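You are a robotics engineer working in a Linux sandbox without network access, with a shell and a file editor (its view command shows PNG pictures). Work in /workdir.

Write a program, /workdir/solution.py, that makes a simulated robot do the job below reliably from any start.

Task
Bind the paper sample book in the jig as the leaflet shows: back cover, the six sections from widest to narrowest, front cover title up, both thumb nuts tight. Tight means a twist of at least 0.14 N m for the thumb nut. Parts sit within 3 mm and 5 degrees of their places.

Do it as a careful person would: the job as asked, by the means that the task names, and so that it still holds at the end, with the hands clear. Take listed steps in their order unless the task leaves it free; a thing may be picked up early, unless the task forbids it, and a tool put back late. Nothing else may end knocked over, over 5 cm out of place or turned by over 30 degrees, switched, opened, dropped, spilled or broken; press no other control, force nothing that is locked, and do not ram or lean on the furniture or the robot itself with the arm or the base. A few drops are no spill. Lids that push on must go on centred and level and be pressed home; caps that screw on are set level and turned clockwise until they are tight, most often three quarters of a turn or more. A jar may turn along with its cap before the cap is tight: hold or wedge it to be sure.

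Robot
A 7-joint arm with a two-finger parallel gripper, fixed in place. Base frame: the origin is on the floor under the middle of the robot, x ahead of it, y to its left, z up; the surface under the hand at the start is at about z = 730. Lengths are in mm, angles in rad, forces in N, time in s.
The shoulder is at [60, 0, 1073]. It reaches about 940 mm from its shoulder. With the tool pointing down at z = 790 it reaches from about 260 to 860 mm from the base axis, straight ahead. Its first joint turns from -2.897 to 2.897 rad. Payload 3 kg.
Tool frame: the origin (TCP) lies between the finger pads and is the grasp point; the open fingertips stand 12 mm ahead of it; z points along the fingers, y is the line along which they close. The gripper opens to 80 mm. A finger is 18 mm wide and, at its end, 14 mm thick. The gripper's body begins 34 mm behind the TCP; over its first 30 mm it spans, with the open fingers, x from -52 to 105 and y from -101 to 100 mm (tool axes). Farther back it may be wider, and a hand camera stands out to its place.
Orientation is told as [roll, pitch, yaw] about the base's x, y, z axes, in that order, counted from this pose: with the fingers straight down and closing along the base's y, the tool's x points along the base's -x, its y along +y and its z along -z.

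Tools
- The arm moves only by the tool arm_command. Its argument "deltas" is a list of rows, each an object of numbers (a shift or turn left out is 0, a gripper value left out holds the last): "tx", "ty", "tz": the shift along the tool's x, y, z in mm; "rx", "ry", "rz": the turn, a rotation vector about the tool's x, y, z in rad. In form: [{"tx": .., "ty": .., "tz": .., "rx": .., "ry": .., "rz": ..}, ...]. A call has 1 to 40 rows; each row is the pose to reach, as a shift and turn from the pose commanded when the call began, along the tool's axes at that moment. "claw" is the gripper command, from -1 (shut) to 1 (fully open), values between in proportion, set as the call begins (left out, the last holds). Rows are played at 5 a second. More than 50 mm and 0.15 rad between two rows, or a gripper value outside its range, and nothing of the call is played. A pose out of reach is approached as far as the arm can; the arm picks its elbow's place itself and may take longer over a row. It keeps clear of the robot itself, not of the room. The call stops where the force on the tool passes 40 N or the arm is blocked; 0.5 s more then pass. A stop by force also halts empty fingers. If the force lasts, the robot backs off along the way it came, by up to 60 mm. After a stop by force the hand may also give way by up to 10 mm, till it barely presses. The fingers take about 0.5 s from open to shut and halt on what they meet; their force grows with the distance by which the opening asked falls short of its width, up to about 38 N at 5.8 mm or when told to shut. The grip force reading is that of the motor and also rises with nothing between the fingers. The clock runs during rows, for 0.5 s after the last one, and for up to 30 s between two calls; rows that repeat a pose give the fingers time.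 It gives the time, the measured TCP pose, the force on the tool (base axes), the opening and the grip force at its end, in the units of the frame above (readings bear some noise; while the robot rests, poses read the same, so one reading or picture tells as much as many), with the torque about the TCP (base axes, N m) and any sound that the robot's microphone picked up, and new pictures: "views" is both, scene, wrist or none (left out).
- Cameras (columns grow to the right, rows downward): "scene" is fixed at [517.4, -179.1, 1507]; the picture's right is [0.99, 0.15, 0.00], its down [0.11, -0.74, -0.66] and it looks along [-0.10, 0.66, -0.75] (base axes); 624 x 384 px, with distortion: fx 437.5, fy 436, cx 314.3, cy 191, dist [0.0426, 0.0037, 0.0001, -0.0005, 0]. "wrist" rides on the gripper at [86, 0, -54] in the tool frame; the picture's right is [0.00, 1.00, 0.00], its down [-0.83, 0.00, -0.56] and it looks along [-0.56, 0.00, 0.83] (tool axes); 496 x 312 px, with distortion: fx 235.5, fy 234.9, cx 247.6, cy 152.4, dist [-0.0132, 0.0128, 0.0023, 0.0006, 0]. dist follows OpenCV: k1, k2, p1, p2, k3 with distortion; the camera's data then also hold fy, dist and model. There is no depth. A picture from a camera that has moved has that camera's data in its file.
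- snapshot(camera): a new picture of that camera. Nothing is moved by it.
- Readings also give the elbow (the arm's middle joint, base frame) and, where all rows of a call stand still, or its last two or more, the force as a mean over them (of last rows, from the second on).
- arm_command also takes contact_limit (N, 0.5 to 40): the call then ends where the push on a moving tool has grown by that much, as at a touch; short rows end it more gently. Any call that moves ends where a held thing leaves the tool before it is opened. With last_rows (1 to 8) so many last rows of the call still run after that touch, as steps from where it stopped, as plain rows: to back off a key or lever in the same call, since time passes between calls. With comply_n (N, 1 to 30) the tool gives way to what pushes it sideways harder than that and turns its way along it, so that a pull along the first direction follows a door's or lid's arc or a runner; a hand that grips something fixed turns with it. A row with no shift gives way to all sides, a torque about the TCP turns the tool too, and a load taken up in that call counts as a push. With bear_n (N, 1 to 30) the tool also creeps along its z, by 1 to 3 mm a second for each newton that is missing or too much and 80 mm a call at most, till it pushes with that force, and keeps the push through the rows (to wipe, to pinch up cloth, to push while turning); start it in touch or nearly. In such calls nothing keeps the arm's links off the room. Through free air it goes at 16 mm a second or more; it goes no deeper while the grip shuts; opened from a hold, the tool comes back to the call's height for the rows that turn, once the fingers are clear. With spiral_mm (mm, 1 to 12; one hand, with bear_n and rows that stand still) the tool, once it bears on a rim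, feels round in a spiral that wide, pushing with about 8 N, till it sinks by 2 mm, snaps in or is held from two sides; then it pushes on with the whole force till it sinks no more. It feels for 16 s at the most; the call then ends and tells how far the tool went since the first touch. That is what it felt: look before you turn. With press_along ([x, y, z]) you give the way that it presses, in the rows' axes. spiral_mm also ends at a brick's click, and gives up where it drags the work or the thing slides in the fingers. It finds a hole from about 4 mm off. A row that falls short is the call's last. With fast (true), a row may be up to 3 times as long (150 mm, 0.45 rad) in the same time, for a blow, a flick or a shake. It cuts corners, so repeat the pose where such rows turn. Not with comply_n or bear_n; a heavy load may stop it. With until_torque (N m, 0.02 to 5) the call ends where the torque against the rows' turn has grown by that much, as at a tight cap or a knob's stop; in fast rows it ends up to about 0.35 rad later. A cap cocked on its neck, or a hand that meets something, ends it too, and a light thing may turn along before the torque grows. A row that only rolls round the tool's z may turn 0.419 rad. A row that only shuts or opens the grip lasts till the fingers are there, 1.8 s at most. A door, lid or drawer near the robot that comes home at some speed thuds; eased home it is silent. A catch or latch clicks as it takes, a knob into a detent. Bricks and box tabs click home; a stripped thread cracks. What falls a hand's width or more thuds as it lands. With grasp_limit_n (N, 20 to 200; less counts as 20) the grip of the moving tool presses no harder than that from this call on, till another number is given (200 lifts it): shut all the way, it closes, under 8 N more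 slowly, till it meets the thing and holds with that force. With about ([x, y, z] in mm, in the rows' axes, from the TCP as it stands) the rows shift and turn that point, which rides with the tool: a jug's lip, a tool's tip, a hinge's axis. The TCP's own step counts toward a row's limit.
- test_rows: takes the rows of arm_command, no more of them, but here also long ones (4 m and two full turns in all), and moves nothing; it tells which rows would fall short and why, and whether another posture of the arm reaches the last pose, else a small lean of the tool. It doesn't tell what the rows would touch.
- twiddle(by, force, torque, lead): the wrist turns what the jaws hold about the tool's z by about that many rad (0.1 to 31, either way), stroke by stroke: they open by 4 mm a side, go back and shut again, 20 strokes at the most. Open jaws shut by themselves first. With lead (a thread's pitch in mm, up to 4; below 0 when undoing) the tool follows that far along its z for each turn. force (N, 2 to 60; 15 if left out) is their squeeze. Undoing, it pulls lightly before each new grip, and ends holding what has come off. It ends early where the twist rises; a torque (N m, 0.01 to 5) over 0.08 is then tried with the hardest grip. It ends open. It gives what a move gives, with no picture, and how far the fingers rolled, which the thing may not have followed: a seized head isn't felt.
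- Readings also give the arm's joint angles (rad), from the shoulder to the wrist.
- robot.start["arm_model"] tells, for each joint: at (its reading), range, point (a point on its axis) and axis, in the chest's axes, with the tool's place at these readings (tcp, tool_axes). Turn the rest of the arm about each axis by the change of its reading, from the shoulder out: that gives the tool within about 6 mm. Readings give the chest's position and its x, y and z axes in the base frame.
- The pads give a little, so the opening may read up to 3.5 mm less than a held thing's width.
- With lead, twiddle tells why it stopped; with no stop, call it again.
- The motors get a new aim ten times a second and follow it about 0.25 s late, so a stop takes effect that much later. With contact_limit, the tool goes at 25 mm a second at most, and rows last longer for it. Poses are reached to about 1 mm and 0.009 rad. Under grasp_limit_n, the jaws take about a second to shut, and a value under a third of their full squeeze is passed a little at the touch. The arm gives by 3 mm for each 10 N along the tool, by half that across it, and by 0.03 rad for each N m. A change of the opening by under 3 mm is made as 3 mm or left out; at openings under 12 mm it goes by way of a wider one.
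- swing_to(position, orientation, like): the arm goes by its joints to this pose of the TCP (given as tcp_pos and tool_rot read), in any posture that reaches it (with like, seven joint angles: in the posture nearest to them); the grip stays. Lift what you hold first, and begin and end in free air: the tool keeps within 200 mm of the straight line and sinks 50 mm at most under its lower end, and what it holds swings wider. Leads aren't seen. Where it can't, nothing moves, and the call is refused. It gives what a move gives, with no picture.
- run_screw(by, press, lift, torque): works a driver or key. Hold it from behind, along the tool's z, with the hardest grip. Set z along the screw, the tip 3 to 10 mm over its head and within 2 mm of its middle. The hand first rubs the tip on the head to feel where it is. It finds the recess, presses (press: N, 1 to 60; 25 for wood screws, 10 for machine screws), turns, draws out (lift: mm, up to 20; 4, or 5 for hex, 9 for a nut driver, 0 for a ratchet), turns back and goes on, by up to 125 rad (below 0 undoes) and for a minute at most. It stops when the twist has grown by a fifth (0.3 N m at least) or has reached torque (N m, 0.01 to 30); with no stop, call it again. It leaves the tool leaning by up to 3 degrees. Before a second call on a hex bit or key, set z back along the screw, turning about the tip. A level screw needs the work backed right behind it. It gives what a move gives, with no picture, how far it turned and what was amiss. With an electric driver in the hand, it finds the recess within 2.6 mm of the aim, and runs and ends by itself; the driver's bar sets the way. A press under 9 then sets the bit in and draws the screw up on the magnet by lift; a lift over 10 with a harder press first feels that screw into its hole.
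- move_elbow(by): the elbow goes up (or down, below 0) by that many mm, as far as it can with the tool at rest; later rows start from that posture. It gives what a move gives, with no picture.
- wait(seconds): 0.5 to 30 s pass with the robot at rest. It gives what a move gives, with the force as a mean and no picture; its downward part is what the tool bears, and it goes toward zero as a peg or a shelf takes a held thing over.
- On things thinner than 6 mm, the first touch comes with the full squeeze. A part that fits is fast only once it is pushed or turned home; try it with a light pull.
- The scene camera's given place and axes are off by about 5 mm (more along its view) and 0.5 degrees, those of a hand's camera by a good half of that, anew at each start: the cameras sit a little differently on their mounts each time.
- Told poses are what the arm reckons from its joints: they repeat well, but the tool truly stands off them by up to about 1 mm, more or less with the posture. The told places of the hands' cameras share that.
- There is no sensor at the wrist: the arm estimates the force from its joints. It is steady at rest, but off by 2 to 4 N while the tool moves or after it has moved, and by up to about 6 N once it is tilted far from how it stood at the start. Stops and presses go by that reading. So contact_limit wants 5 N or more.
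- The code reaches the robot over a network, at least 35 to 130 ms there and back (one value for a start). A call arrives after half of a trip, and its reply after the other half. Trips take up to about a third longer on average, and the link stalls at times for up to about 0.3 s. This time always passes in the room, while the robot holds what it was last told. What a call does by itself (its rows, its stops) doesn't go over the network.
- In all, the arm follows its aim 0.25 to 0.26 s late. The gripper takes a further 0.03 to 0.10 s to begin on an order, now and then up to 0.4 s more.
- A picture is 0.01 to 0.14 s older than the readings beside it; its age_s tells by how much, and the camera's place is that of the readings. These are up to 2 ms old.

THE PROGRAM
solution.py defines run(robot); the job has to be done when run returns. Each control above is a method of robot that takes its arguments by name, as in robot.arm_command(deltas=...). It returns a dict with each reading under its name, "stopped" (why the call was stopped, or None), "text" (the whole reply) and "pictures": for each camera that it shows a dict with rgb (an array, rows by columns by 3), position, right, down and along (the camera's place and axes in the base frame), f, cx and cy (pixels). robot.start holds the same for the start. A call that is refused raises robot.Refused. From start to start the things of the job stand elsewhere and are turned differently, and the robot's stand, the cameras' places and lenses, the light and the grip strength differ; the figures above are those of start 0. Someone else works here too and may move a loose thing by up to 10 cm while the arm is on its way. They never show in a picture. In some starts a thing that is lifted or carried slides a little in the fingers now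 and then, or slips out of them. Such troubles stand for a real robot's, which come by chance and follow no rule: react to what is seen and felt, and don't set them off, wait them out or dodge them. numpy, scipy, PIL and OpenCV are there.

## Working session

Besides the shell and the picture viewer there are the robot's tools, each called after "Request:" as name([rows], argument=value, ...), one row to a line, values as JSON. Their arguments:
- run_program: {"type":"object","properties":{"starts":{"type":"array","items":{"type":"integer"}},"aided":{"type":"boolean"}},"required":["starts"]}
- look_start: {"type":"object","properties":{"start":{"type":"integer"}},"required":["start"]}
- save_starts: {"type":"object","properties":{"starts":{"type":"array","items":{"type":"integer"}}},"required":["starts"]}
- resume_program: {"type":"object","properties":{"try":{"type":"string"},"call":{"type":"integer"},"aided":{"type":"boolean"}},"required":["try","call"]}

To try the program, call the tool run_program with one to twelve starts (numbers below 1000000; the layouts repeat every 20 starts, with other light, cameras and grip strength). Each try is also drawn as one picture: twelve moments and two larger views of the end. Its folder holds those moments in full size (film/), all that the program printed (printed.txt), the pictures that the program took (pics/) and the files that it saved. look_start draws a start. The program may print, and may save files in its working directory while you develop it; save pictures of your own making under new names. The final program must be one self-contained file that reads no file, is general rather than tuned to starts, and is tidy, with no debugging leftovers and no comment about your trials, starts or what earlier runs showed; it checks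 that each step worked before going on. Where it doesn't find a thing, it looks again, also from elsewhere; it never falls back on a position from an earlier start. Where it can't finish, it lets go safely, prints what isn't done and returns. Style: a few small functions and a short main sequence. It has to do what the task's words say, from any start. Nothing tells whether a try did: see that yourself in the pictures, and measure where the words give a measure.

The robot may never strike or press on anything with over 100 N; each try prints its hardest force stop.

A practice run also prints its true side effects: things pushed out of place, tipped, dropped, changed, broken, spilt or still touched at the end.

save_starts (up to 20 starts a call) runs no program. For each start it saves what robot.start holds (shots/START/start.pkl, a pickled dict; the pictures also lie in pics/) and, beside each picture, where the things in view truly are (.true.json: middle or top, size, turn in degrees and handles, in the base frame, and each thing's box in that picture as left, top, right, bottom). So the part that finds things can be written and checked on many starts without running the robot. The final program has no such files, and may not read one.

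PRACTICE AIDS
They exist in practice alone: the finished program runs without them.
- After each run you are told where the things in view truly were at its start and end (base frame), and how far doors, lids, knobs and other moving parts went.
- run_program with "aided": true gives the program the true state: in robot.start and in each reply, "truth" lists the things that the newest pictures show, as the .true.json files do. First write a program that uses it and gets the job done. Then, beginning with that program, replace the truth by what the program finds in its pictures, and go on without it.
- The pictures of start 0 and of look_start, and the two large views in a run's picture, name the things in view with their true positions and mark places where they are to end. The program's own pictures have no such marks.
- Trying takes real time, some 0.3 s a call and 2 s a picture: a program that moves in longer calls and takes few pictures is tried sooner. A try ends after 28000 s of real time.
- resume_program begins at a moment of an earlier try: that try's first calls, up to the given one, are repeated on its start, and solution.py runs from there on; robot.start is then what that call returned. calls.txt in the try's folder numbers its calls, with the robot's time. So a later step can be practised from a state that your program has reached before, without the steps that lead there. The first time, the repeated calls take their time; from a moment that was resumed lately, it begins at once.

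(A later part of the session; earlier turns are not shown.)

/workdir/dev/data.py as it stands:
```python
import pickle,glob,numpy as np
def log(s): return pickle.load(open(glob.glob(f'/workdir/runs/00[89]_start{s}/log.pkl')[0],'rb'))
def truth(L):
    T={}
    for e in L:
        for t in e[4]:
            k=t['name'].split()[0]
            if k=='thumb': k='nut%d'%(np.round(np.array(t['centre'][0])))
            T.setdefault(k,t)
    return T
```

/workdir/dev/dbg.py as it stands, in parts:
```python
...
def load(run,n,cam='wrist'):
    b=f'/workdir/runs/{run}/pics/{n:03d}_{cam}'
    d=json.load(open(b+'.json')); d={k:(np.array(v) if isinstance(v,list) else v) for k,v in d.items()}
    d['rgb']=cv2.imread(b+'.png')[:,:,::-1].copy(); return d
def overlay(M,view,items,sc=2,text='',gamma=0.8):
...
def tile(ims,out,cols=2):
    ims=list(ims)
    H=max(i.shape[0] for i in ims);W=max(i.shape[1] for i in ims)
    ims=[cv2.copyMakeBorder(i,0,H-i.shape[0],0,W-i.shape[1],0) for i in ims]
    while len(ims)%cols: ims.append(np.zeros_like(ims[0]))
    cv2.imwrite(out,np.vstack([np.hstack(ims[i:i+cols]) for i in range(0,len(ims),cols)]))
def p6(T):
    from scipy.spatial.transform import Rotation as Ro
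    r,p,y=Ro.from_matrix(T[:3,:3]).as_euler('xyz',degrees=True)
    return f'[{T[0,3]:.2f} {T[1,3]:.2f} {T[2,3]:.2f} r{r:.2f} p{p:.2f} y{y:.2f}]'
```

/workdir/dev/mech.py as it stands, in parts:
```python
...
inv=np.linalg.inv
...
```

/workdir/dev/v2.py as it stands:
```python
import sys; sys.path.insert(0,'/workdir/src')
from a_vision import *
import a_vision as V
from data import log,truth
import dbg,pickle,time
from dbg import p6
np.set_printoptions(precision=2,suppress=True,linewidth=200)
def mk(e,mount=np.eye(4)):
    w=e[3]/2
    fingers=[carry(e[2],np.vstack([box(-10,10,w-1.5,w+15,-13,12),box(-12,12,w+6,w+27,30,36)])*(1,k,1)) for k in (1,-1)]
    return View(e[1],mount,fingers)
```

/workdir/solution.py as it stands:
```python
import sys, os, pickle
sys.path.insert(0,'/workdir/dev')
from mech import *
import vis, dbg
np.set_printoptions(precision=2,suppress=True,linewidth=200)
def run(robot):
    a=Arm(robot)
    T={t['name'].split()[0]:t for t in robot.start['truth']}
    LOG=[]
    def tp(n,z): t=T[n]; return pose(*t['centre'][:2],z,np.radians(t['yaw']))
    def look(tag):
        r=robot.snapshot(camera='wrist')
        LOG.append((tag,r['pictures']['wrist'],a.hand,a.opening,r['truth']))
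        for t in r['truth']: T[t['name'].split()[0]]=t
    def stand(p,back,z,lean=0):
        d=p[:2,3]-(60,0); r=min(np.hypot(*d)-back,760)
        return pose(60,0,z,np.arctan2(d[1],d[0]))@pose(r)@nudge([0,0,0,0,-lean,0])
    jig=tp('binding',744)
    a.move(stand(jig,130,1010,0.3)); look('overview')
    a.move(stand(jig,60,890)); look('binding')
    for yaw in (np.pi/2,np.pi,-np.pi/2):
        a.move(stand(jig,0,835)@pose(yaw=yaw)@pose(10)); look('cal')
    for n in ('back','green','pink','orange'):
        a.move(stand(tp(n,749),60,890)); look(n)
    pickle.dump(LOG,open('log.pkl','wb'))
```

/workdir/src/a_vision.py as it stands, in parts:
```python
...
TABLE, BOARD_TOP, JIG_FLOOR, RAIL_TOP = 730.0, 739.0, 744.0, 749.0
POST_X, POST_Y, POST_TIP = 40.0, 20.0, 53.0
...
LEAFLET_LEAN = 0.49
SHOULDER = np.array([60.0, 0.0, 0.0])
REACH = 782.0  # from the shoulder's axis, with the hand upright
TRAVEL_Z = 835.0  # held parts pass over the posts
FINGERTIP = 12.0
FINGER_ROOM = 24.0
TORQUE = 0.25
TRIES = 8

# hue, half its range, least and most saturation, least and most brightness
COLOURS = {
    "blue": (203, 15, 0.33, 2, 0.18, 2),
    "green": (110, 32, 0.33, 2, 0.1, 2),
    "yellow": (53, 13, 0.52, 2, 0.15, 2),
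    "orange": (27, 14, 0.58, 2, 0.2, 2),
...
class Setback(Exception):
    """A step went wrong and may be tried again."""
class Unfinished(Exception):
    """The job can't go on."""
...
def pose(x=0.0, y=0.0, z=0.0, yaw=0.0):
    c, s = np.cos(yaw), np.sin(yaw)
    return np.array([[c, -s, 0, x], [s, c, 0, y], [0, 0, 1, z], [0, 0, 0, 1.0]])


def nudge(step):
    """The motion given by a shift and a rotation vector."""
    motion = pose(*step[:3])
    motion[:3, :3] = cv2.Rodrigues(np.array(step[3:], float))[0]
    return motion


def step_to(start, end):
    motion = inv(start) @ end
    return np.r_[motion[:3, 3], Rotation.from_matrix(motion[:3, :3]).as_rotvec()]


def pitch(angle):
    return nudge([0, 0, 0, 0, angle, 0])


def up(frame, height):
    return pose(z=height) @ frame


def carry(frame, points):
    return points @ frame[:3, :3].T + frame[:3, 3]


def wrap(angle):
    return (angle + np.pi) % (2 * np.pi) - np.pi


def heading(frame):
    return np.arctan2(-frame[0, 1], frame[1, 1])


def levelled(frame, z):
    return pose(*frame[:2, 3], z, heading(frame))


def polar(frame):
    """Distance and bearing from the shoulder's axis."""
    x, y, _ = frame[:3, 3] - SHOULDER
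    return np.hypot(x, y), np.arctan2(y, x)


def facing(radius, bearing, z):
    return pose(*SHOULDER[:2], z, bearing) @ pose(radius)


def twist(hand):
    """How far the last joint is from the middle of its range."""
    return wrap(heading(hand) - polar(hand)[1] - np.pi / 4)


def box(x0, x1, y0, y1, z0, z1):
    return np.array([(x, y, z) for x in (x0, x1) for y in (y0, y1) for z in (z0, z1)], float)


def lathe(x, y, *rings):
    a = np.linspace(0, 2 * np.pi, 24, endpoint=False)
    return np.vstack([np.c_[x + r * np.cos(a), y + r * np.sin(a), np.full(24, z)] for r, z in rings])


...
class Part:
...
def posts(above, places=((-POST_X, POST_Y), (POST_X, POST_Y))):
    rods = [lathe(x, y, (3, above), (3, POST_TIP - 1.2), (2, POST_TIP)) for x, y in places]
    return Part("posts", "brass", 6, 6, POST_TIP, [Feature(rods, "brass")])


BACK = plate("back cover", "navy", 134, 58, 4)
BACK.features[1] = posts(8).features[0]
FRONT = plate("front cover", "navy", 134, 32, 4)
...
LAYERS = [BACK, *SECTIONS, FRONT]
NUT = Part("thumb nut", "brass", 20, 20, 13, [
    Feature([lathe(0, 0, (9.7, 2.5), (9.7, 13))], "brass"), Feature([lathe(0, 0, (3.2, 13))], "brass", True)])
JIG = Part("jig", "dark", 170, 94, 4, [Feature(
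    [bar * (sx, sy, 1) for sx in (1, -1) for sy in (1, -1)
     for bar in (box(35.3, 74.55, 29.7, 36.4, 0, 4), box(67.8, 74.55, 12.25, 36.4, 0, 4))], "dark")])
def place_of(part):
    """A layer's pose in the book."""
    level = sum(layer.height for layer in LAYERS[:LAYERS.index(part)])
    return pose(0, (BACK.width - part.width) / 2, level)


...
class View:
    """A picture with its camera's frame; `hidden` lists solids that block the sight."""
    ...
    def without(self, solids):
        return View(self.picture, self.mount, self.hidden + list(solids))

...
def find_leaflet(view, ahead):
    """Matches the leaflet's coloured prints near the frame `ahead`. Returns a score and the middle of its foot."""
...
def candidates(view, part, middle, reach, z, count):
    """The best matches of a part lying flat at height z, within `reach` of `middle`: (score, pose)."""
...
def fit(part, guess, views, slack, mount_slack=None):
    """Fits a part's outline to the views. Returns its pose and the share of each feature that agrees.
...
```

```bash
cd /workdir/src; cat >> a_vision.py <<'E'


def recognise(view, part, middle, reach, levels):
    """The pose of a part near `middle`, lying flat at one of the levels, that the view bears out; or None."""
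    matches = [(0.5, None)]
    for _, guess in candidates(view, part, middle, reach, levels[0], 2):
        ray = up(guess, part.height)[:3, 3] - view.frame[:3, 3]
        for z in levels:
            for turn in (0,) if part in (JIG, NUT) else (0, np.pi):
                start = pose(*ray * (z - levels[0]) / ray[2]) @ guess @ pose(yaw=turn)
                where, support = fit(part, start, [view], [2.5, 2.5, 0.6, 0.003, 0.003, 0.03])
                matches.append((support.prod() ** (1 / len(support)), where))
    return max(matches, key=lambda match: match[0])[1]
E
cd ../dev; cat > r1.py <<'E'
from v2 import *
M=pickle.load(open('mounts.pkl','rb'))
fit0=V.fit; REC=[]
def fitl(*a,**k):
    r=fit0(*a,**k); REC.append(r); return r
V.fit=fitl
P={p.name.split()[0]:p for p in LAYERS}; P['binding']=JIG
bad=[]
for s in map(int,sys.argv[1:]):
    L=log(s);T=truth(L); out=[]
    for e in L:
        names={'binding':['binding'],'back':['back','yellow'],'green':['green','red'],'pink':['pink','blue'],'orange':['orange','front']}.get(e[0],[])
        v=mk(e,M[s])
        for n in names:
            t=T[n]; z=744 if n=='binding' else 749
            g=pose(*t['centre'][:2],z,np.radians(t['yaw'])); REC.clear()
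            w=recognise(v,P[n],g,120,[z] if n=='binding' else [749,739,730])
            ms=sorted([su.prod()**(1/len(su)) for _,su in REC])[::-1]+[0,0]
            d=step_to(g,w) if w is not None else None
            ok=w is not None and norm(d[:3])<4 and (abs(d[5])<0.03 or n=='binding')
            out.append(f'{n[:3]} {ms[0]:.2f}/{ms[1]:.2f}'+('' if ok else f' !!{d}'))
            if not ok or ms[0]<0.62: bad.append(dbg.overlay(V,v,[(P[n],w if w is not None else g)],text=f'{s} {n}',sc=1.25))
    print(s,' '.join(out),flush=True)
if bad: dbg.tile(bad[:12],f'../v/bad{sys.argv[1]}.png',3)
E
time (python3 r1.py 0 1 2 3 4 5 6 7 8 9 > /tmp/a.txt & python3 r1.py 10 11 12 13 14 15 16 17 18 19 >/tmp/b.txt; wait); cat /tmp/a.txt /tmp/b.txt
```

```text
0 bin 0.99/0.38 bac 0.78/0.54 yel 0.97/0.70 gre 0.88/0.74 red 0.98/0.71 pin 0.91/0.63 blu 0.98/0.71 ora 0.94/0.67 fro 0.91/0.77
1 bin 1.00/0.29 bac 0.81/0.64 yel 0.95/0.67 gre 0.98/0.74 red 0.87/0.73 pin 0.92/0.63 blu 0.97/0.68 ora 0.97/0.73 fro 0.91/0.71
2 bin 0.99/0.38 bac 0.76/0.60 yel 0.95/0.71 gre 0.94/0.71 red 0.90/0.69 pin 0.94/0.64 blu 0.99/0.72 ora 0.91/0.66 fro 0.88/0.69
3 bin 1.00/0.35 bac 0.59/0.56 yel 0.97/0.68 gre 0.95/0.78 red 1.00/0.67 pin 0.93/0.64 blu 0.97/0.72 ora 0.90/0.66 fro 0.88/0.73
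4 bin 0.99/0.40 bac 0.91/0.63 yel 0.95/0.78 gre 0.98/0.77 red 0.91/0.79 pin 0.99/0.66 blu 0.96/0.71 ora 0.97/0.76 fro 0.96/0.82
5 bin 0.99/0.32 bac 0.81/0.59 yel 0.97/0.74 gre 0.96/0.77 red 0.99/0.72 pin 0.96/0.65 blu 1.00/0.72 ora 0.95/0.68 fro 0.91/0.76
6 bin 0.99/0.24 bac 0.74/0.56 yel 0.91/0.72 gre 0.93/0.72 red 0.99/0.73 pin 0.94/0.59 blu 0.97/0.72 ora 0.98/0.76 fro 0.88/0.69
7 bin 0.99/0.50 bac 0.68/0.50 yel 0.94/0.73 gre 0.94/0.76 red 0.84/0.76 pin 0.89/0.67 blu 0.91/0.73 ora 0.94/0.76 fro 0.86/0.72
8 bin 0.99/0.26 bac 0.68/0.57 yel 0.98/0.73 gre 0.95/0.78 red 0.97/0.69 pin 0.89/0.68 blu 0.96/0.77 ora 0.83/0.67 fro 0.92/0.61
9 bin 0.99/0.28 bac 0.73/0.62 yel 0.93/0.75 gre 0.95/0.70 red 0.82/0.72 pin 0.94/0.63 blu 0.98/0.72 ora 0.98/0.76 fro 0.95/0.82
10 bin 0.99/0.51 bac 0.71/0.58 yel 0.96/0.72 gre 0.92/0.75 red 0.98/0.71 pin 0.95/0.65 blu 0.99/0.71 ora 0.95/0.75 fro 0.88/0.70
11 bin 0.99/0.31 bac 0.86/0.61 yel 0.99/0.82 gre 0.99/0.79 red 0.94/0.71 pin 0.97/0.74 blu 0.96/0.71 ora 0.97/0.73 fro 0.90/0.76
12 bin 0.99/0.44 bac 0.73/0.57 yel 0.94/0.70 gre 0.93/0.77 red 0.93/0.70 pin 0.93/0.64 blu 0.98/0.69 ora 0.98/0.70 fro 0.88/0.71
13 bin 0.99/0.41 bac 0.76/0.66 yel 0.93/0.76 gre 0.92/0.78 red 0.99/0.74 pin 0.95/0.70 blu 0.99/0.69 ora 0.98/0.80 fro 0.94/0.81
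14 bin 0.99/0.39 bac 0.83/0.59 yel 0.95/0.74 gre 0.90/0.71 red 0.93/0.69 pin 0.96/0.65 blu 0.91/0.73 ora 0.93/0.70 fro 0.89/0.72
15 bin 0.99/0.60 bac 0.78/0.62 yel 0.92/0.75 gre 0.94/0.78 red 0.94/0.71 pin 0.96/0.69 blu 1.00/0.69 ora 0.97/0.75 fro 0.92/0.77
16 bin 1.00/0.40 bac 0.72/0.55 yel 0.96/0.73 gre 0.99/0.71 red 0.89/0.70 pin 0.96/0.63 blu 0.94/0.68 ora 0.96/0.73 fro 0.88/0.71
17 bin 0.99/0.39 bac 0.71/0.49 yel 0.97/0.66 gre 0.97/0.72 red 0.99/0.73 pin 0.92/0.61 blu 0.97/0.68 ora 0.94/0.69 fro 0.88/0.67
18 bin 1.00/0.40 bac 0.82/0.69 yel 0.95/0.72 gre 0.98/0.70 red 0.85/0.73 pin 0.96/0.71 blu 0.98/0.69 ora 0.97/0.73 fro 0.92/0.71
19 bin 1.00/0.41 bac 0.71/0.63 yel 0.98/0.69 gre 0.95/0.70 red 0.98/0.69 pin 0.97/0.66 blu 0.98/0.70 ora 0.97/0.82 fro 0.89/0.71
real	1m34.336s
user	3m7.663s
sys	0m0.103s
```

```bash
cd /workdir/dev; cat > r2.py <<'E'
from v2 import *
M=pickle.load(open('mounts.pkl','rb'))
ims=[]
for s in (3,7,8,10,17,19):
    L=log(s);T=truth(L); e=[e for e in L if e[0]=='back'][0]; v=mk(e,M[s]); t=T['back']
    g=pose(*t['centre'][:2],749,np.radians(t['yaw']))
    w,su=fit(BACK,g,[v],[2.5,2.5,.6,.003,.003,.03]); w2,su2=fit(BACK,g@pose(yaw=np.pi),[v],[2.5,2.5,.6,.003,.003,.03]); print(su,su2)
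    im=dbg.overlay(V,v,[(BACK,w)],sc=3,gamma=0.7); ims.append(im[200:760,430:1060])
dbg.tile(ims,'../v/a.png',3)
E
python3 r2.py
```

```text
[0.72 0.48] [0.69 0.05]
[0.8  0.59] [0.63 0.14]
[0.73 0.59] [0.67 0.01]
[0.82 0.45] [0.67 0.07]
[0.76 0.66] [0.81 0.  ]
[0.84 0.76] [0.68 0.02]
```

View /workdir/v/a.png

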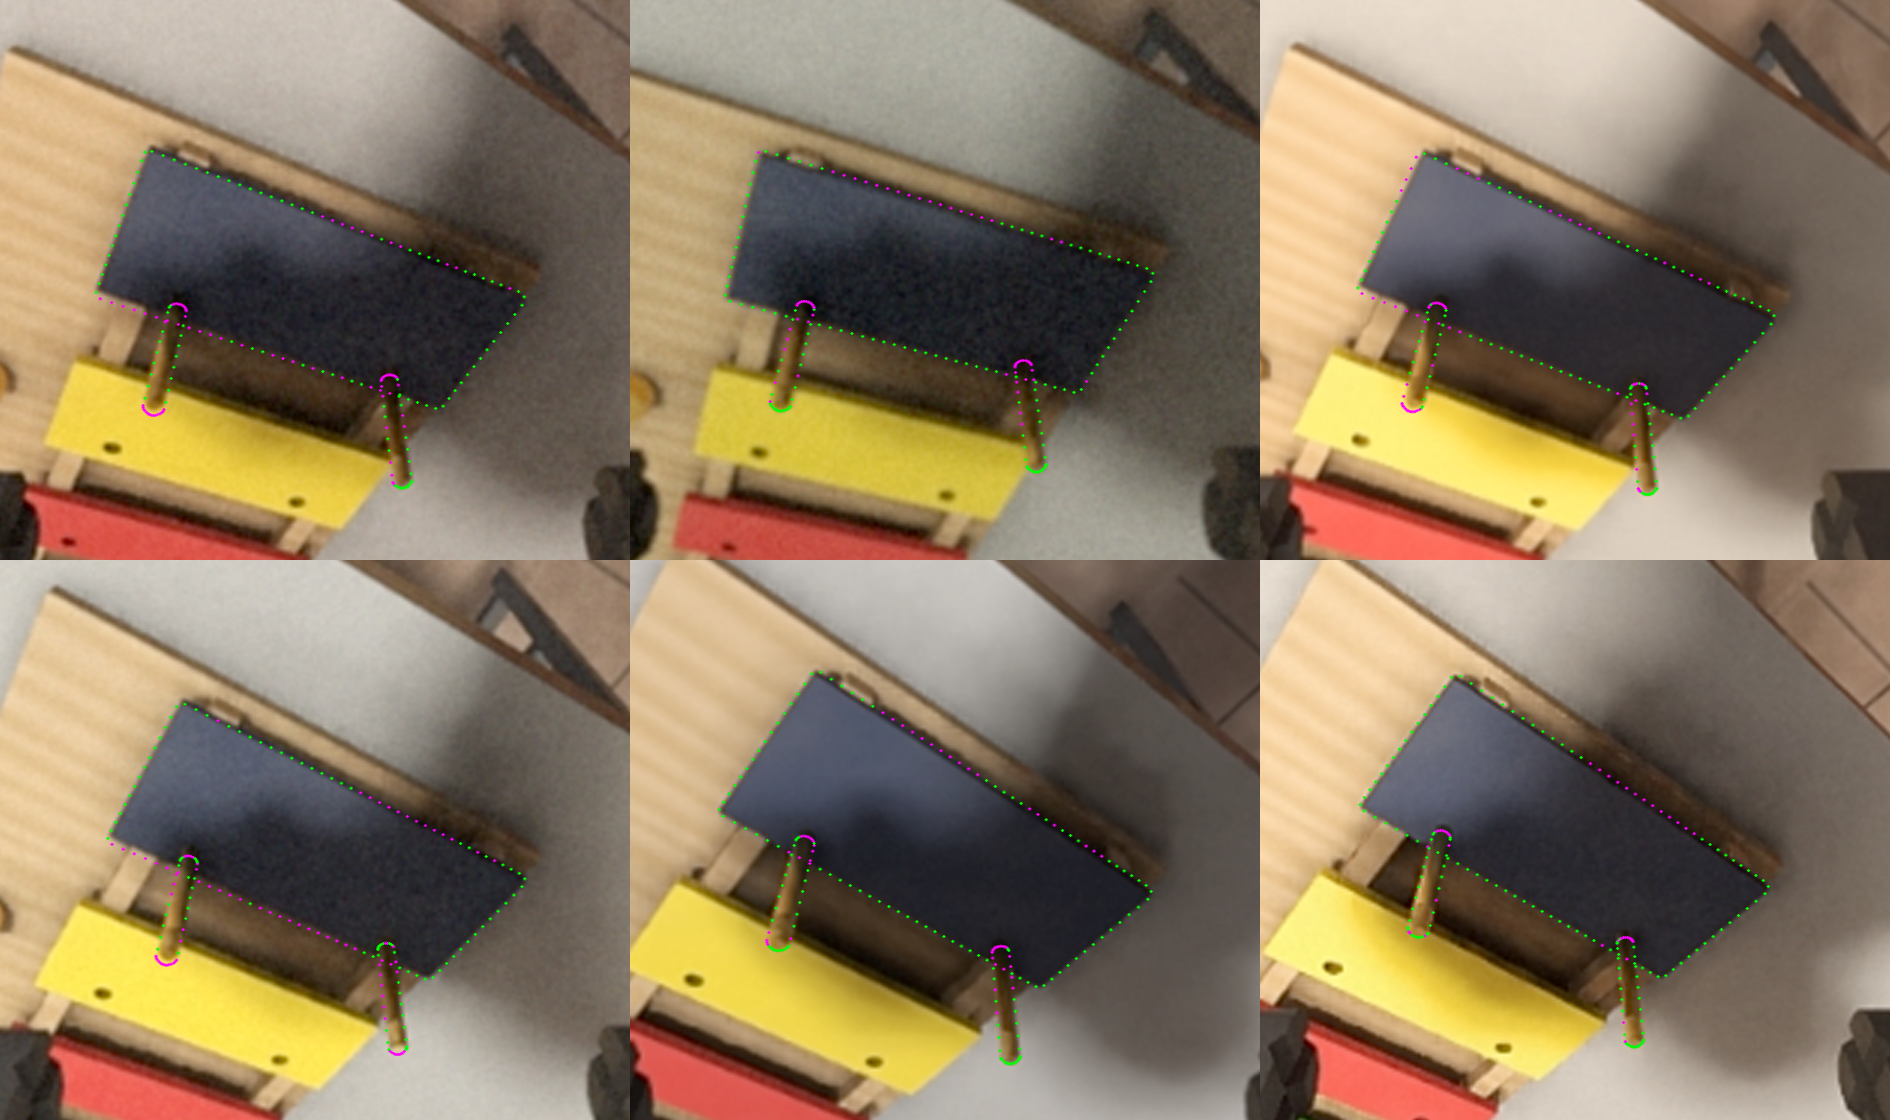

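```bash
cd /workdir/src; python3 - <<'E'
s=open('a_vision.py').read()
s=s.replace('''def lathe(x, y, *rings):
    a = np.linspace(0, 2 * np.pi, 24, endpoint=False)
    return np.vstack([np.c_[x + r * np.cos(a), y + r * np.sin(a), np.full(24, z)] for r, z in rings])''','''def lathe(x, y, *rings, sides=24):
    a = np.linspace(0, 2 * np.pi, sides, endpoint=False)
    return np.vstack([np.c_[x + r * np.cos(a), y + r * np.sin(a), np.full(sides, z)] for r, z in rings])''')
s=s.replace("(2, POST_TIP)) for x, y in places]","(2, POST_TIP), sides=12) for x, y in places]")
s=s.replace("BACK.features[1] = posts(8).features[0]","BACK.features[1] = posts(BACK.height).features[0]")
s=s.replace("REACH = 782.0","REACH = 786.0")
s+='''

def confirm(part, guess, view, slack):
    """The pose of a part that should be at about `guess`."""
    where, support = fit(part, guess, [view], slack)
    if support.min() < 0.3 or support.mean() < 0.5:
        raise Setback(f"the {part.name} can't be seen where it should be")
    return where
'''
s=s.replace('''where, support = fit(part, start, [view], [2.5, 2.5, 0.6, 0.003, 0.003, 0.03])''','''where, support = fit(part, start, [view], LYING)''')
s=s.replace('''TRIES = 8
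''','''TRIES = 8

# how far a guessed pose may be off, along and about its own axes
LYING = [2.5, 2.5, 0.6, 0.003, 0.003, 0.03]
STANDING = [1.2, 1.2, 0.2, 0.001, 0.001, 0.01]
IN_HAND = [3.0, 1.0, 1.5, 0.01, 0.05, 0.015]
''')
open('a_vision.py','w').write(s)
E
cat > b_job.py <<'E'


# Moving

def path(start, goal, step):
    """Poses along a straight line; the hand turns the way that its last joint allows."""
    turn = twist(goal) - twist(start) + wrap(polar(goal)[1] - polar(start)[1])
    first, last = (step_to(pose(), frame @ pose(yaw=-heading(frame))) for frame in (start, goal))
    change = last - first
    count = int(max(norm(change[:3]) / step, (abs(turn) + norm(change[3:])) / 0.13)) + 1
    return [nudge(first + change * t) @ pose(yaw=heading(start) + turn * t) for t in np.arange(1, count + 1) / count]


def misfit(frame, goal):
    """The larger of the sideways errors at two points as far apart as the posts."""
    error = step_to(frame, goal)
    return np.hypot(error[0], abs(error[1]) + POST_X * abs(error[5]))


class Arm:
    """Moves the hand, whose frame has z up and x pointing from the camera to the fingers."""
    TO_TOOL = np.array([-1, 1, -1, -1, 1, -1])

    def __init__(self, robot):
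        self.robot = robot
        self.mount = self.aim = pose()
        self.held = self.grip = None
        self.read(robot.start, 1)

    def read(self, reply, trust):
        """Takes in a reply, and draws the pose thought to be commanded towards the measured one."""
        self.hand = pose(*reply["tcp_pos"])
        self.hand[:3, :3] = Rotation.from_euler("xyz", reply["tool_rot"]).as_matrix()
        self.opening = reply["gripper_width"]
        self.aim = self.aim @ nudge(step_to(self.aim, self.hand) * (1 if reply["stopped"] else trust))
        if self.held and self.opening < self.held.width - 5:
            lost, self.held = self.held, None
            raise Setback(f"the {lost.name} slipped out of the fingers")
        return reply["stopped"]

    def play(self, frames, **options):
        rows = [dict(zip(("tx", "ty", "tz", "rx", "ry", "rz"), (step_to(self.aim, frame) * self.TO_TOOL).tolist()))
                for frame in frames]
        reply = self.robot.arm_command(deltas=rows, **options)
        self.aim = frames[-1]
        return self.read(reply, 0.6)

    def move(self, goal, step=40.0, **options):
        """Goes straight to the goal. Returns why it was stopped, if it was."""
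        frames = path(self.aim, goal, step)
        for i in range(0, len(frames), 20):
            stopped = self.play(frames[i:i + 20], **options)
            if stopped:
                return stopped
        return None

    def settle(self, goal, tolerance=2.0, step=40.0):
        """Goes to the goal through free air and corrects what is left over."""
        for _ in range(6):
            if self.move(goal, step):
                raise Setback("the hand was stopped on its way")
            if misfit(self.hand, goal) < tolerance and abs(self.hand[2, 3] - goal[2, 3]) < 2 * tolerance:
                return
        if norm(step_to(self.hand, goal)[:3]) > 5:
            raise Setback("a place is out of reach")

    def travel(self, goal):
        if self.aim[2, 3] < TRAVEL_Z - 5:
            self.move(up(self.aim, TRAVEL_Z - self.aim[2, 3]), 20)
        if goal[2, 3] < TRAVEL_Z:
            self.settle(up(goal, TRAVEL_Z - goal[2, 3]), 5)
        self.settle(goal)

    def lower(self, depth, step=0.8):
        """Goes down until the hand meets something. Returns how much of the depth is left."""
        bottom = self.hand[2, 3] - depth
        for _ in range(5):
            left = self.hand[2, 3] - bottom
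            if not self.move(up(self.aim, -left), step, contact_limit=6) or self.hand[2, 3] - bottom > left - 0.7:
                break
        return self.hand[2, 3] - bottom

    def open(self, width):
        self.held = None
        if abs(self.opening - width) > 1:
            self.play([self.aim] * 2, claw=float(np.clip(width / 40 - 1, -1, 1)))

    def close_on(self, part, where):
        self.play([self.aim] * 2, claw=-1.0, grasp_limit_n=25)
        if abs(self.opening - part.width) > 4:
            raise Setback(f"the fingers missed the {part.name}")
        self.held, self.grip = part, inv(self.hand) @ where

    def look(self):
        gap = self.opening / 2
        finger = np.vstack([box(-10, 10, gap - 1.5, gap + 15, -13, 12), box(-12, 12, gap + 6, gap + 27, 30, 36)])
        picture = self.robot.snapshot(camera="wrist")["pictures"]["wrist"]
        return View(picture, self.mount, [carry(self.hand, finger * (1, side, 1)) for side in (1, -1)])


# The job

def grasp_pose(part, where):
    """The hand on a part: across its middle, fingertips just under a plate or just over a nut's foot."""
    return where @ pose(z=FINGERTIP + (2.5 if part is NUT else -part.height / 3), yaw=np.pi)


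def covers(part, where, points):
    return (abs(carry(inv(where), points)[:, :2]) < (part.length / 2, part.width / 2)).all(1).any()


class Bench:
    """Knows where things are, and takes them."""
    HAND = np.vstack([box(-32, 52, -101, 101, 34, 64), box(-105, -60, -25, 25, 34, 80)])

    def __init__(self, arm):
        self.arm = arm
        self.views = [View(arm.robot.start["pictures"]["scene"])]
        eye = self.views[0].frame
        self.middle = pose(*eye[:3, 3] + eye[:3, 2] * (TABLE - eye[2, 3]) / eye[2, 2])
        self.leaflet = None
        self.last_seen = {}
        self.loose = list(LAYERS)

    def overview(self, swing=0.0):
        """Looks over the table from high up, with both cameras, and notes where the leaflet stands."""
        radius, bearing = polar(self.middle)
        self.arm.open(80)
        self.arm.travel(facing(np.clip(radius - 170, 350, 560), bearing + swing, TABLE + 280) @ pitch(-0.25))
        self.views = [self.arm.look(), View(self.arm.robot.snapshot(camera="scene")["pictures"]["scene"])]
        for view in self.views:
            score, foot = find_leaflet(view, facing(radius + 180, bearing, TABLE) @ pose(yaw=-np.pi / 2))
            if score > 0.35:
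                self.leaflet = foot
                break

    def allows(self, hand):
        """Whether the hand can be there without stretching the arm or touching the leaflet."""
        if self.leaflet is not None:
            x, y, z = carry(inv(self.leaflet) @ hand, self.HAND).T
            if x.min() < 230 and x.max() > -230 and (y - z * np.tan(LEAFLET_LEAN)).max() > -15:
                return False
        return polar(hand)[0] <= REACH

    def hints(self, part, z):
        """Places where the part may be: where it was, then what overviews from several sides show."""
        if part in self.last_seen:
            yield self.last_seen[part]
        for swing in (None, 0.0, 0.45, -0.45):
            if swing is not None:
                self.overview(swing)
            found = [match for view in self.views for match in candidates(view, part, self.middle, 520, z, 4)]
            for _, where in sorted(found, key=lambda match: -match[0]):
                in_front = self.leaflet is None or (inv(self.leaflet) @ where)[1, 3] < 0
                if in_front and 330 < polar(where)[0] < 930:
                    yield where

    def glance(self, where):
        radius, bearing = polar(where)
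        self.arm.open(80)
        self.arm.travel(facing(min(radius - 60, 760), bearing, TABLE + 160))
        return self.arm.look()

    def find(self, part, hidden=()):
        """Searches for a part. Returns its pose and the view that shows it."""
        levels = {JIG: [JIG_FLOOR], NUT: [BOARD_TOP, TABLE]}.get(part, [RAIL_TOP, BOARD_TOP, TABLE])
        visited = []
        for hint in self.hints(part, levels[0]):
            if all(norm(hint[:2, 3] - other[:2, 3]) > 40 for other in visited[-4:]):
                visited.append(hint)
                view = self.glance(hint).without(hidden)
                where = recognise(view, part, hint, 130, levels)
                if where is not None:
                    self.last_seen[part] = where
                    return where, view
        raise Unfinished(f"the {part.name} can't be found")

    def make_room(self, part, where, view, least=None):
        """Draws a part nearer, by `least` or until the hand can take it, after whatever lies in its way.

        Returns whether anything was moved.
        """
        quarters = np.round(wrap(polar(where)[1] + np.pi - heading(where)) / (np.pi / 2))
        homeward = levelled(where, where[2, 3]) @ pose(yaw=quarters * np.pi / 2)
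        shifted = [pose(*homeward[:3, 0] * distance) for distance in range(0, 160, 2)]
        fingers = carry(where, np.array([(x, y, 0) for x in (-10, 10) for y in np.linspace(-1, 1, 9)])
                        * (1, part.width / 2 + FINGER_ROOM, 0))
        others = [(other, recognise(view, other, where, 170, [RAIL_TOP])) for other in self.loose if other is not part]
        others = [(other, there) for other, there in others if there is not None]
        ahead = [(other, there) for other, there in others if (inv(homeward) @ there)[0, 3] > 0]
        behind = [(other, there) for other, there in others if (inv(homeward) @ there)[0, 3] <= 0]
        if least is None:
            least = 2 * next((i for i, shift in enumerate(shifted) if self.allows(shift @ grasp_pose(part, where))
                              and not any(covers(*other, carry(shift, fingers)) for other in behind)), 0)
            least += 5 * (least > 0)
        swept = np.vstack([carry(shift, fingers) for shift in shifted[:least // 2 + 1]])
        blocking = [other for other in ahead if covers(*other, swept)]
        if blocking:
            other, there = min(blocking, key=lambda other: (inv(homeward) @ other[1])[0, 3])
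            needed = 2 * next((i for i, shift in enumerate(shifted) if not covers(other, shift @ there, swept)), 0)
            self.last_seen[other] = there
            self.make_room(other, *self.find(other), needed + 3)
        if least:
            self.draw(part, where, homeward, least)
        return bool(least or blocking)

    def draw(self, part, where, homeward, distance):
        """Slides a part towards the robot under the fingertips of the leaning hand, which reaches farther."""
        _, _, depth, breadth = 0, 0, *np.ptp(carry(inv(homeward) @ where, part.body), axis=0)[:2]
        hand = homeward @ pose(max(depth / 2 - 12, 0), 0, part.height) @ pitch(0.6) @ pose(-9, 0, FINGERTIP)
        self.arm.open(np.clip(breadth - 80, 0, 50))
        self.arm.travel(up(hand, 45))
        if misfit(confirm(part, where, self.arm.look(), LYING), where) > 6:
            raise Setback(f"the {part.name} has moved")
        self.arm.settle(up(hand, 6), step=15)
        if abs(self.arm.lower(11) - 5) > 3:
            raise Setback(f"the fingertips missed the {part.name}")
        down = -self.arm.aim[2, :3] * Arm.TO_TOOL[:3]
        shift = pose(*homeward[:3, 0] * distance)
        self.arm.move(shift @ self.arm.aim, 6, bear_n=7, press_along=down.tolist())
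        self.arm.move(up(self.arm.aim, 20), 10)
        self.last_seen[part] = shift @ where

    def take(self, part, target, hidden=(), turn=0.0):
        """Picks a part up so that the hand can set it on the target. Returns where it lay."""
        for _ in range(4):
            where, view = self.find(part, hidden)
            if part is NUT:
                where = pose(*where[:3, 3], polar(where)[1] - np.pi / 2 + turn)
            if not self.make_room(part, where, view):
                break
        ways = [pose(), pose(yaw=np.pi)]
        way = min(ways, key=lambda way: max(abs(twist(grasp_pose(part, f) @ way)) for f in (where, target)))
        self.arm.travel(up(grasp_pose(part, where) @ way, 60))
        self.arm.open(part.width + 12)
        where = confirm(part, where, self.arm.look(), LYING[:5] + [0.001] if part is NUT else LYING)
        self.arm.settle(up(grasp_pose(part, levelled(where, where[2, 3])) @ way, 14), 0.8, 20)
        if self.arm.lower(14, 2) > 4.5:
            raise Setback(f"the fingers can't get down beside the {part.name}")
        self.arm.close_on(part, where)
        return where


class Book:
    """The jig and what has been put into it."""

    def __init__(self, arm, bench):
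        self.arm, self.bench = arm, bench
        self.jig = None
        self.seat = pose()  # the back cover's play in the jig
        self.layers, self.nuts = [], []
        self.source = None

    def calibrate(self):
        """Finds the jig, and the wrist camera's true seat from views of it all round."""
        jig, view = self.bench.find(JIG)
        views = [view]
        for yaw in (-np.pi / 2, np.pi / 2, np.pi):
            self.arm.travel(facing(*polar(jig), TRAVEL_Z) @ pose(yaw=yaw) @ pose(10))
            views.append(self.arm.look())
        jig, support = fit(JIG, jig, views, [3, 3, 0.2, 0.002, 0.002, 0.03], [4, 4, 4, 0.006, 0.006, 0.006])
        if support[0] < 0.8:
            raise Setback("the views of the jig don't agree")
        self.arm.mount = inv(view.told) @ view.frame
        self.bench.middle = levelled(jig, TABLE)
        self.jig = min((levelled(jig, JIG_FLOOR) @ pose(yaw=yaw) for yaw in (0, np.pi)),
                       key=lambda jig: abs(wrap(twist(grasp_pose(BACK, jig)) - 0.4)))

    def stack(self, layers):
        return [carry(self.jig @ place_of(layer) @ np.diag([1.02, 1.04, 1, 1]), layer.body) for layer in layers]

    def look(self, layers):
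        """Measures the jig from above, following it if it has been moved. Returns the view."""
        for _ in range(3):
            self.arm.travel(self.jig @ pose(-10, 10, 105, np.pi))
            self.arm.open(80)
            view = self.arm.look()
            try:
                self.jig = levelled(confirm(JIG, self.jig, view.without(self.stack(layers)), STANDING), JIG_FLOOR)
                return view
            except Setback:
                self.bench.last_seen[JIG] = self.jig
                found = levelled(self.bench.find(JIG)[0], JIG_FLOOR)
                self.jig = found @ pose(yaw=np.pi * np.round(wrap(heading(self.jig) - heading(found)) / np.pi))
        raise Unfinished("the jig can't be measured")

    def holds(self, part):
        """Whether the layer lies in its place. If so, the posts are measured anew."""
        view = self.look(self.layers + [part])
        place = self.jig @ place_of(part)
        try:
            where = confirm(part, place, view, [1.2, 1.2, 1, 0.01, 0.01, 0.01]) if part is BACK else confirm(
                Part(part.name, part.colour, 0, 0, 0, part.features[:1] + part.features[2:]), place, view,
                [1.2, 1.2, 1, 0.01, 0.01, 0.01])
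            rods = confirm(posts(place[2, 3] - JIG_FLOOR + part.height), self.jig, view, STANDING)
        except Setback:
            return False
        if norm(step_to(place, where)[:3]) > 2.8:
            return False
        self.seat = inv(self.jig) @ levelled(rods, JIG_FLOOR)
        return True

    def align(self, landmark, where, offset):
        """Brings the held part to an offset from a landmark, measuring both in the same pictures."""
        arm, part = self.arm, self.arm.held
        for _ in range(5):
            view = arm.look()
            held = confirm(part, arm.hand @ arm.grip, view, IN_HAND[:5] + [0.001] if part is NUT else IN_HAND)
            arm.grip = inv(arm.hand) @ held
            blocked = self.stack(self.layers if landmark is JIG else [])
            blocked += [carry(held, solid) for feature in part.features for solid in feature.solids]
            where = levelled(confirm(landmark, where, view.without(blocked), STANDING), where[2, 3])
            if misfit(held, where @ offset) < 0.5 and abs(step_to(held, where @ offset)[2]) < 1.5:
                break
            arm.settle(where @ offset @ inv(arm.grip), 0.35, 10)
        return where

    def lay(self, part):
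        """Threads a layer on the posts, or sets the back cover between the stops."""
        arm = self.arm
        place = self.seat @ place_of(part)
        self.source = self.bench.take(part, self.jig @ place)
        entry = (JIG.height if part is BACK else POST_TIP) - place[2, 3]
        arm.travel(self.jig @ up(place, entry + 15) @ inv(arm.grip))
        for _ in range(3):
            self.jig = self.align(JIG, self.jig, up(place, entry + 3))
            sink = min(7.0, entry - 2)
            if arm.lower(3 + sink) < sink - 1.5 and self.kept_grip():
                break
            arm.settle(self.jig @ up(place, entry + 10) @ inv(arm.grip), step=5)
        else:
            raise Setback(f"the {part.name} won't go in")
        gap = min(arm.hand[2, 3] - FINGERTIP, (arm.hand @ arm.grip)[2, 3]) - JIG_FLOOR - place[2, 3]
        if gap > 4:
            gap = arm.lower(gap - 3, 3) + 3
        if gap > 1 and arm.lower(gap - 0.5, 0.5) > 3:
            raise Setback(f"the {part.name} sticks on the posts")
        arm.open(part.width + 8)

    def kept_grip(self):
        """Whether the held part is still where it was in the fingers, not pushed up or tipped by a post."""
        arm = self.arm
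        expected = arm.hand @ arm.grip
        change = step_to(expected, fit(arm.held, expected, [arm.look()], IN_HAND)[0])
        arm.grip = arm.grip @ nudge(change)
        return change[2] + POST_X * abs(change[4]) < 3

    def add(self, part):
        for _ in range(TRIES):
            self.attempt(self.lay, part)
            if self.holds(part):
                self.layers.append(part)
                self.bench.loose.remove(part)
                return
        raise Unfinished(f"the {part.name} isn't in its place")

    def start_nut(self, x, turn):
        """Sets a nut on the tip of a post."""
        arm = self.arm
        post = self.jig @ self.seat @ pose(x, POST_Y)
        self.bench.last_seen.pop(NUT, None)
        fastened = [carry(self.jig @ pose(other, POST_Y, 44), NUT.body) for other in self.nuts]
        self.source = self.bench.take(NUT, post, fastened + self.stack(self.layers), turn)
        over = pose(z=POST_TIP)
        arm.travel(post @ up(over, 15) @ inv(arm.grip))
        for _ in range(3):
            post = self.align(posts(44, [(0, 0)]), post, up(over, 3))
            if 1 < arm.lower(3 + 7, 0.5) < 5.2:
                return self.tighten(post)
            arm.settle(post @ up(over, 10) @ inv(arm.grip), step=5)
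        raise Setback("the nut won't go on its post")

    def tighten(self, post):
        arm = self.arm
        arm.held = None
        for _ in range(7):
            stopped = arm.read(arm.robot.twiddle(by=12, force=15, torque=TORQUE, lead=1), 1)
            if stopped and "torque" in stopped:
                return True
            arm.settle(pose(*post[:2, 3], max(arm.hand[2, 3], JIG_FLOOR + 44 + FINGERTIP + 2), heading(arm.hand)), 0.6)
        raise Setback("the nut doesn't come tight")

    def fasten(self, x):
        for attempt in range(TRIES):
            tight = self.attempt(self.start_nut, x, attempt * np.pi / 3)
            view = self.look(self.layers)
            place = self.jig @ self.seat @ pose(x, POST_Y, 44)
            where, support = fit(NUT, place, [view], [0.5, 0.5, 2, 0.001, 0.001, 0.001])
            if tight and support.mean() > 0.5 and norm(step_to(place, where)[:3]) < 2:
                self.nuts.append(x)
                return
        raise Unfinished("a thumb nut isn't tight")

    def attempt(self, step, *arguments):
        """Runs a step. After a setback, the hand puts back what it holds and lets go."""
        try:
            return step(*arguments)
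        except Setback as setback:
            print(f"Setback: {setback}")
            self.let_go()
            return None

    def let_go(self):
        arm = self.arm
        try:
            if arm.held:
                arm.travel(up(self.source, 12) @ inv(arm.grip))
                arm.lower(12)
        except Setback as setback:
            print(f"Setback: {setback}")
        arm.open(min(80, max(arm.opening + 8, 20)))


def run(robot):
    arm = Arm(robot)
    bench = Bench(arm)
    book = Book(arm, bench)
    try:
        bench.overview()
        book.calibrate()
        bench.overview()
        for part in LAYERS:
            book.add(part)
        for x in (-POST_X, POST_X):
            book.fasten(x)
        print("The book is bound.")
    except (Unfinished, Setback, robot.Refused) as reason:
        print(f"Not done: {reason}")
        book.let_go()
    arm.move(up(arm.aim, max(0, TABLE + 200 - arm.aim[2, 3])))
E
cat > c_debug.py <<'E'


# ---- development hooks ----
import sys, pickle
sys.path.insert(0,'/workdir/dev')
import dbg
from dbg import p6
np.set_printoptions(precision=2,suppress=True,linewidth=200)
_M=sys.modules.get(__name__)
_F=open('trace.txt','w'); _S={'n':0,'t':0,'arm':None,'pic':0}; _LOG=[]
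def _tr(*a): print(f"[{_S['n']} {_S['t']:.0f}s]",*a,file=_F,flush=True)
class _R:
    def __init__(s,r): s.r=r; s.start=r.start; s.Refused=r.Refused
    def __getattr__(s,k):
        f=getattr(s.r,k)
        def g(**kw):
            r=f(**kw); _S['n']+=1; _S['t']=r.get('time',_S['t']) or _S['t']
            if r.get('stopped'): _tr('STOP',k,r['stopped'][:110],r.get('tcp_pos'),r.get('force'),r.get('gripper_width'))
            extra={a:b for a,b in r.items() if a not in ('stopped','text','time','tcp_pos','tool_rot','force','wrist_torque','gripper_width','grip_force','joint angles','elbow','chest position','chest axes','pictures','truth') and not a.startswith('joints allow')}
            if extra: _tr('EXTRA',k,extra)
            return r
        return g
_look=Arm.look
def _look2(s):
    v=_look(s); v.picture['n']=_S['n']
    pickle.dump((_S['n'],v.picture,s.hand,s.opening,s.mount,s.held and s.held.name,s.grip),open('views.pkl','ab')); return v
Arm.look=_look2
_fit=fit; _Q=[0]
def fit(part,guess,views,slack,mount_slack=None):
    w,s=_fit(part,guess,views,slack,mount_slack)
    if not _Q[0]:
        d=step_to(guess,w); _tr('  fit',part.name,p6(w),'d',np.r_[d[:3],np.degrees(d[3:])],s)
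        pickle.dump((views[0].picture.get('n'),part.name,guess,w,s,views[0].hidden),open('fits.pkl','ab'))
    return w,s
_rec=recognise
def recognise(view,part,middle,reach,levels):
    _Q[0]+=1; w=_rec(view,part,middle,reach,levels); _Q[0]-=1
    if w is not None or reach<150: _tr('  recognise',part.name,w is not None and p6(w))
    return w
def _wrap(cls,name,show=lambda s,r:''):
    f=getattr(cls,name)
    def g(s,*a,**k):
        args=[x.name if isinstance(x,Part) else round(x,1) for x in a if isinstance(x,(Part,int,float))]
        if name not in ('lower','close_on'): _tr(name,*args)
        try: r=f(s,*a,**k)
        except Setback as e: _tr('  !! in',name,e); raise
        if show(s,r): _tr('  ->',name,*args,show(s,r))
        return r
    setattr(cls,name,g)
_wrap(Arm,'lower',lambda s,r:f'left {r:.1f} z {s.hand[2,3]:.1f}'); _wrap(Arm,'close_on',lambda s,r:f'{s.opening} {p6(s.grip)}')
_wrap(Bench,'overview',lambda s,r:s.leaflet is not None and p6(s.leaflet))
for _n in ('find','draw','take'): _wrap(Bench,_n)
_wrap(Book,'calibrate',lambda s,r:p6(s.arm.mount)); _wrap(Book,'holds',lambda s,r:f'{r} seat {p6(s.seat)}'); _wrap(Book,'align',lambda s,r:'grip '+p6(s.arm.grip))
for _n in ('lay','fasten','let_go'): _wrap(Book,_n)
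_run=run
def run(robot): _run(_R(robot))
E
cat > make.sh <<'E'
#!/bin/sh
cd /workdir/src
if [ "$1" = final ]; then cat a_vision.py b_job.py > ../solution.py; else cat a_vision.py b_job.py c_debug.py $1 > ../solution.py; fi
python3 -m py_compile ../solution.py && wc -l ../solution.py
E
chmod +x make.sh; ./make.sh
```

```text
913 ../solution.py
```

Request:
run_program(starts=[7])

```text
start 7: the program ran to its end; ended at 123 s after 78 calls; force stops 1, the hardest at 41 N; side effects: none; picture: runs/010_start7/film.png
truly, at the start (base frame, mm): binding jig middle [495.0, 537.0, 739.0], turned -45.0 degrees; back cover middle [251.0, 623.0, 775.0], turned -37.0 degrees; blue paper section middle [694.0, 391.0, 752.0], turned -49.0 degrees; green paper section middle [391.0, 812.0, 752.0], turned -37.0 degrees; yellow paper section middle [302.0, 691.0, 752.0], turned -37.0 degrees; orange paper section middle [583.0, 295.0, 752.0], turned -49.0 degrees; pink paper section middle [754.0, 443.0, 752.0], turned -49.0 degrees; red paper section middle [346.0, 751.0, 752.0], turned -37.0 degrees; front cover middle [636.0, 341.0, 751.0], turned -49.0 degrees; thumb nut middle [386.0, 643.0, 745.0], turned -37.0 degrees; thumb nut middle [590.0, 428.0, 745.0], turned -49.0 degrees; left paper board middle [337.0, 704.0, 739.0], turned -37.0 degrees; right paper board middle [655.0, 383.0, 739.0], turned -49.0 degrees
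truly, at the end (base frame, mm): binding jig middle [495.0, 537.0, 739.0], turned -45.0 degrees; back cover middle [220.0, 581.0, 767.0], turned -37.0 degrees; blue paper section middle [694.0, 391.0, 752.0], turned -49.0 degrees; yellow paper section middle [302.0, 691.0, 752.0], turned -37.0 degrees; orange paper section middle [583.0, 295.0, 752.0], turned -49.0 degrees; pink paper section middle [754.0, 443.0, 752.0], turned -49.0 degrees; front cover middle [636.0, 341.0, 751.0], turned -49.0 degrees; thumb nut middle [590.0, 428.0, 745.0], turned -49.0 degrees; right paper board middle [655.0, 383.0, 739.0], turned -49.0 degrees
Setback: the fingertips missed the front cover
Not done: the back cover can't be found
```

```bash
cd /workdir; cut -c1-190 runs/010_start7/trace.txt | head -50
```

```text
[0 0s] overview
[2 3s] EXTRA snapshot {'taken': ''}
[3 3s] EXTRA snapshot {'taken': ''}
[3 3s]   -> overview [626.21 660.67 730.00 r0.00 p0.00 y-43.87]
[3 3s] calibrate
[3 3s] find jig
[5 6s] EXTRA snapshot {'taken': ''}
[5 6s]   recognise jig [495.52 531.41 743.41 r-0.01 p0.07 y135.05]
[7 10s] EXTRA snapshot {'taken': ''}
[10 16s] EXTRA snapshot {'taken': ''}
[12 19s] EXTRA snapshot {'taken': ''}
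[12 19s]   fit jig [495.30 535.63 743.41 r0.02 p0.08 y135.02] d [ 3.13 -2.84 -0.    0.03  0.01 -0.04] [0.97]
[12 19s]   -> calibrate [2.09 2.53 2.22 r-0.02 p0.15 y0.03]
[12 19s] overview
[15 26s] EXTRA snapshot {'taken': ''}
[16 26s] EXTRA snapshot {'taken': ''}
[16 26s]   -> overview [625.81 666.88 730.00 r0.00 p0.00 y-44.62]
[16 26s] lay back cover
[16 26s] take back cover
[16 26s] find back cover
[18 30s] EXTRA snapshot {'taken': ''}
[18 30s]   recognise back cover [251.45 621.00 748.36 r-0.02 p0.00 y-36.55]
[18 30s]   recognise yellow section [302.18 688.85 748.66 r-0.01 p-0.03 y-36.62]
[18 30s]   recognise red section [346.01 747.61 749.03 r0.00 p-0.01 y-36.43]
[18 30s]   recognise front cover [244.99 612.54 748.68 r0.00 p-0.02 y-36.87]
[18 30s] find front cover
[20 34s] EXTRA snapshot {'taken': ''}
[20 34s]   recognise front cover [248.93 617.09 739.08 r-0.00 p0.01 y-36.45]
[20 34s]   recognise back cover [251.35 620.93 748.40 r-0.02 p-0.02 y-36.48]
[20 34s]   recognise yellow section [302.16 689.09 748.70 r-0.02 p-0.02 y-36.64]
[20 34s]   recognise orange section [282.94 663.57 749.39 r0.01 p-0.01 y143.54]
[20 34s]   recognise red section [346.16 747.86 749.01 r-0.01 p-0.01 y-36.33]
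[20 34s] draw front cover 63
[21 37s] EXTRA arm_command {'mean force': [0.34, 0.88, -0.37]}
[25 44s] EXTRA snapshot {'taken': ''}
[25 44s]   fit front cover [249.31 616.68 739.06 r-0.00 p0.01 y-35.16] d [ 0.55 -0.1  -0.01 -0.    0.    1.29] [0.49 0.71 0.7 ]
[32 51s] STOP arm_command stopped in row 5: the force on the tool passed its limit at 41 N (the readings are from after the stop); the c [247.2, 615.1, 768.1] [-2.8, -0.6, 5.9] 50.0
[32 51s] EXTRA arm_command {'stops so far': '1, the hardest at 41 N', 'stopped in row 5': 'the force on the tool passed its limit at 41 N (the readings are from after the stop); the commande
[32 51s]   -> lower 11 left 11.0 z 768.1
[32 51s]   !! in draw the fingertips missed the front cover
[32 51s]   !! in take the fingertips missed the front cover
[32 51s]   !! in lay the fingertips missed the front cover
[32 51s] let_go
[33 53s] EXTRA arm_command {'mean force': [-2.02, 1.77, 1.04], 'stops so far': '1, the hardest at 41 N'}
[33 53s] holds back cover
[34 54s] EXTRA arm_command {'stops so far': '1, the hardest at 41 N'}
[35 58s] EXTRA arm_command {'stops so far': '1, the hardest at 41 N'}
[36 59s] EXTRA arm_command {'mean force': [-1.35, 1.04, -1.05], 'stops so far': '1, the hardest at 41 N'}
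[37 59s] EXTRA snapshot {'taken': ''}
[37 59s]   fit jig [495.30 535.67 743.88 r0.00 p-0.00 y-45.01] d [-0.02  0.02 -0.12  0.   -0.   -0.03] [0.99]
```

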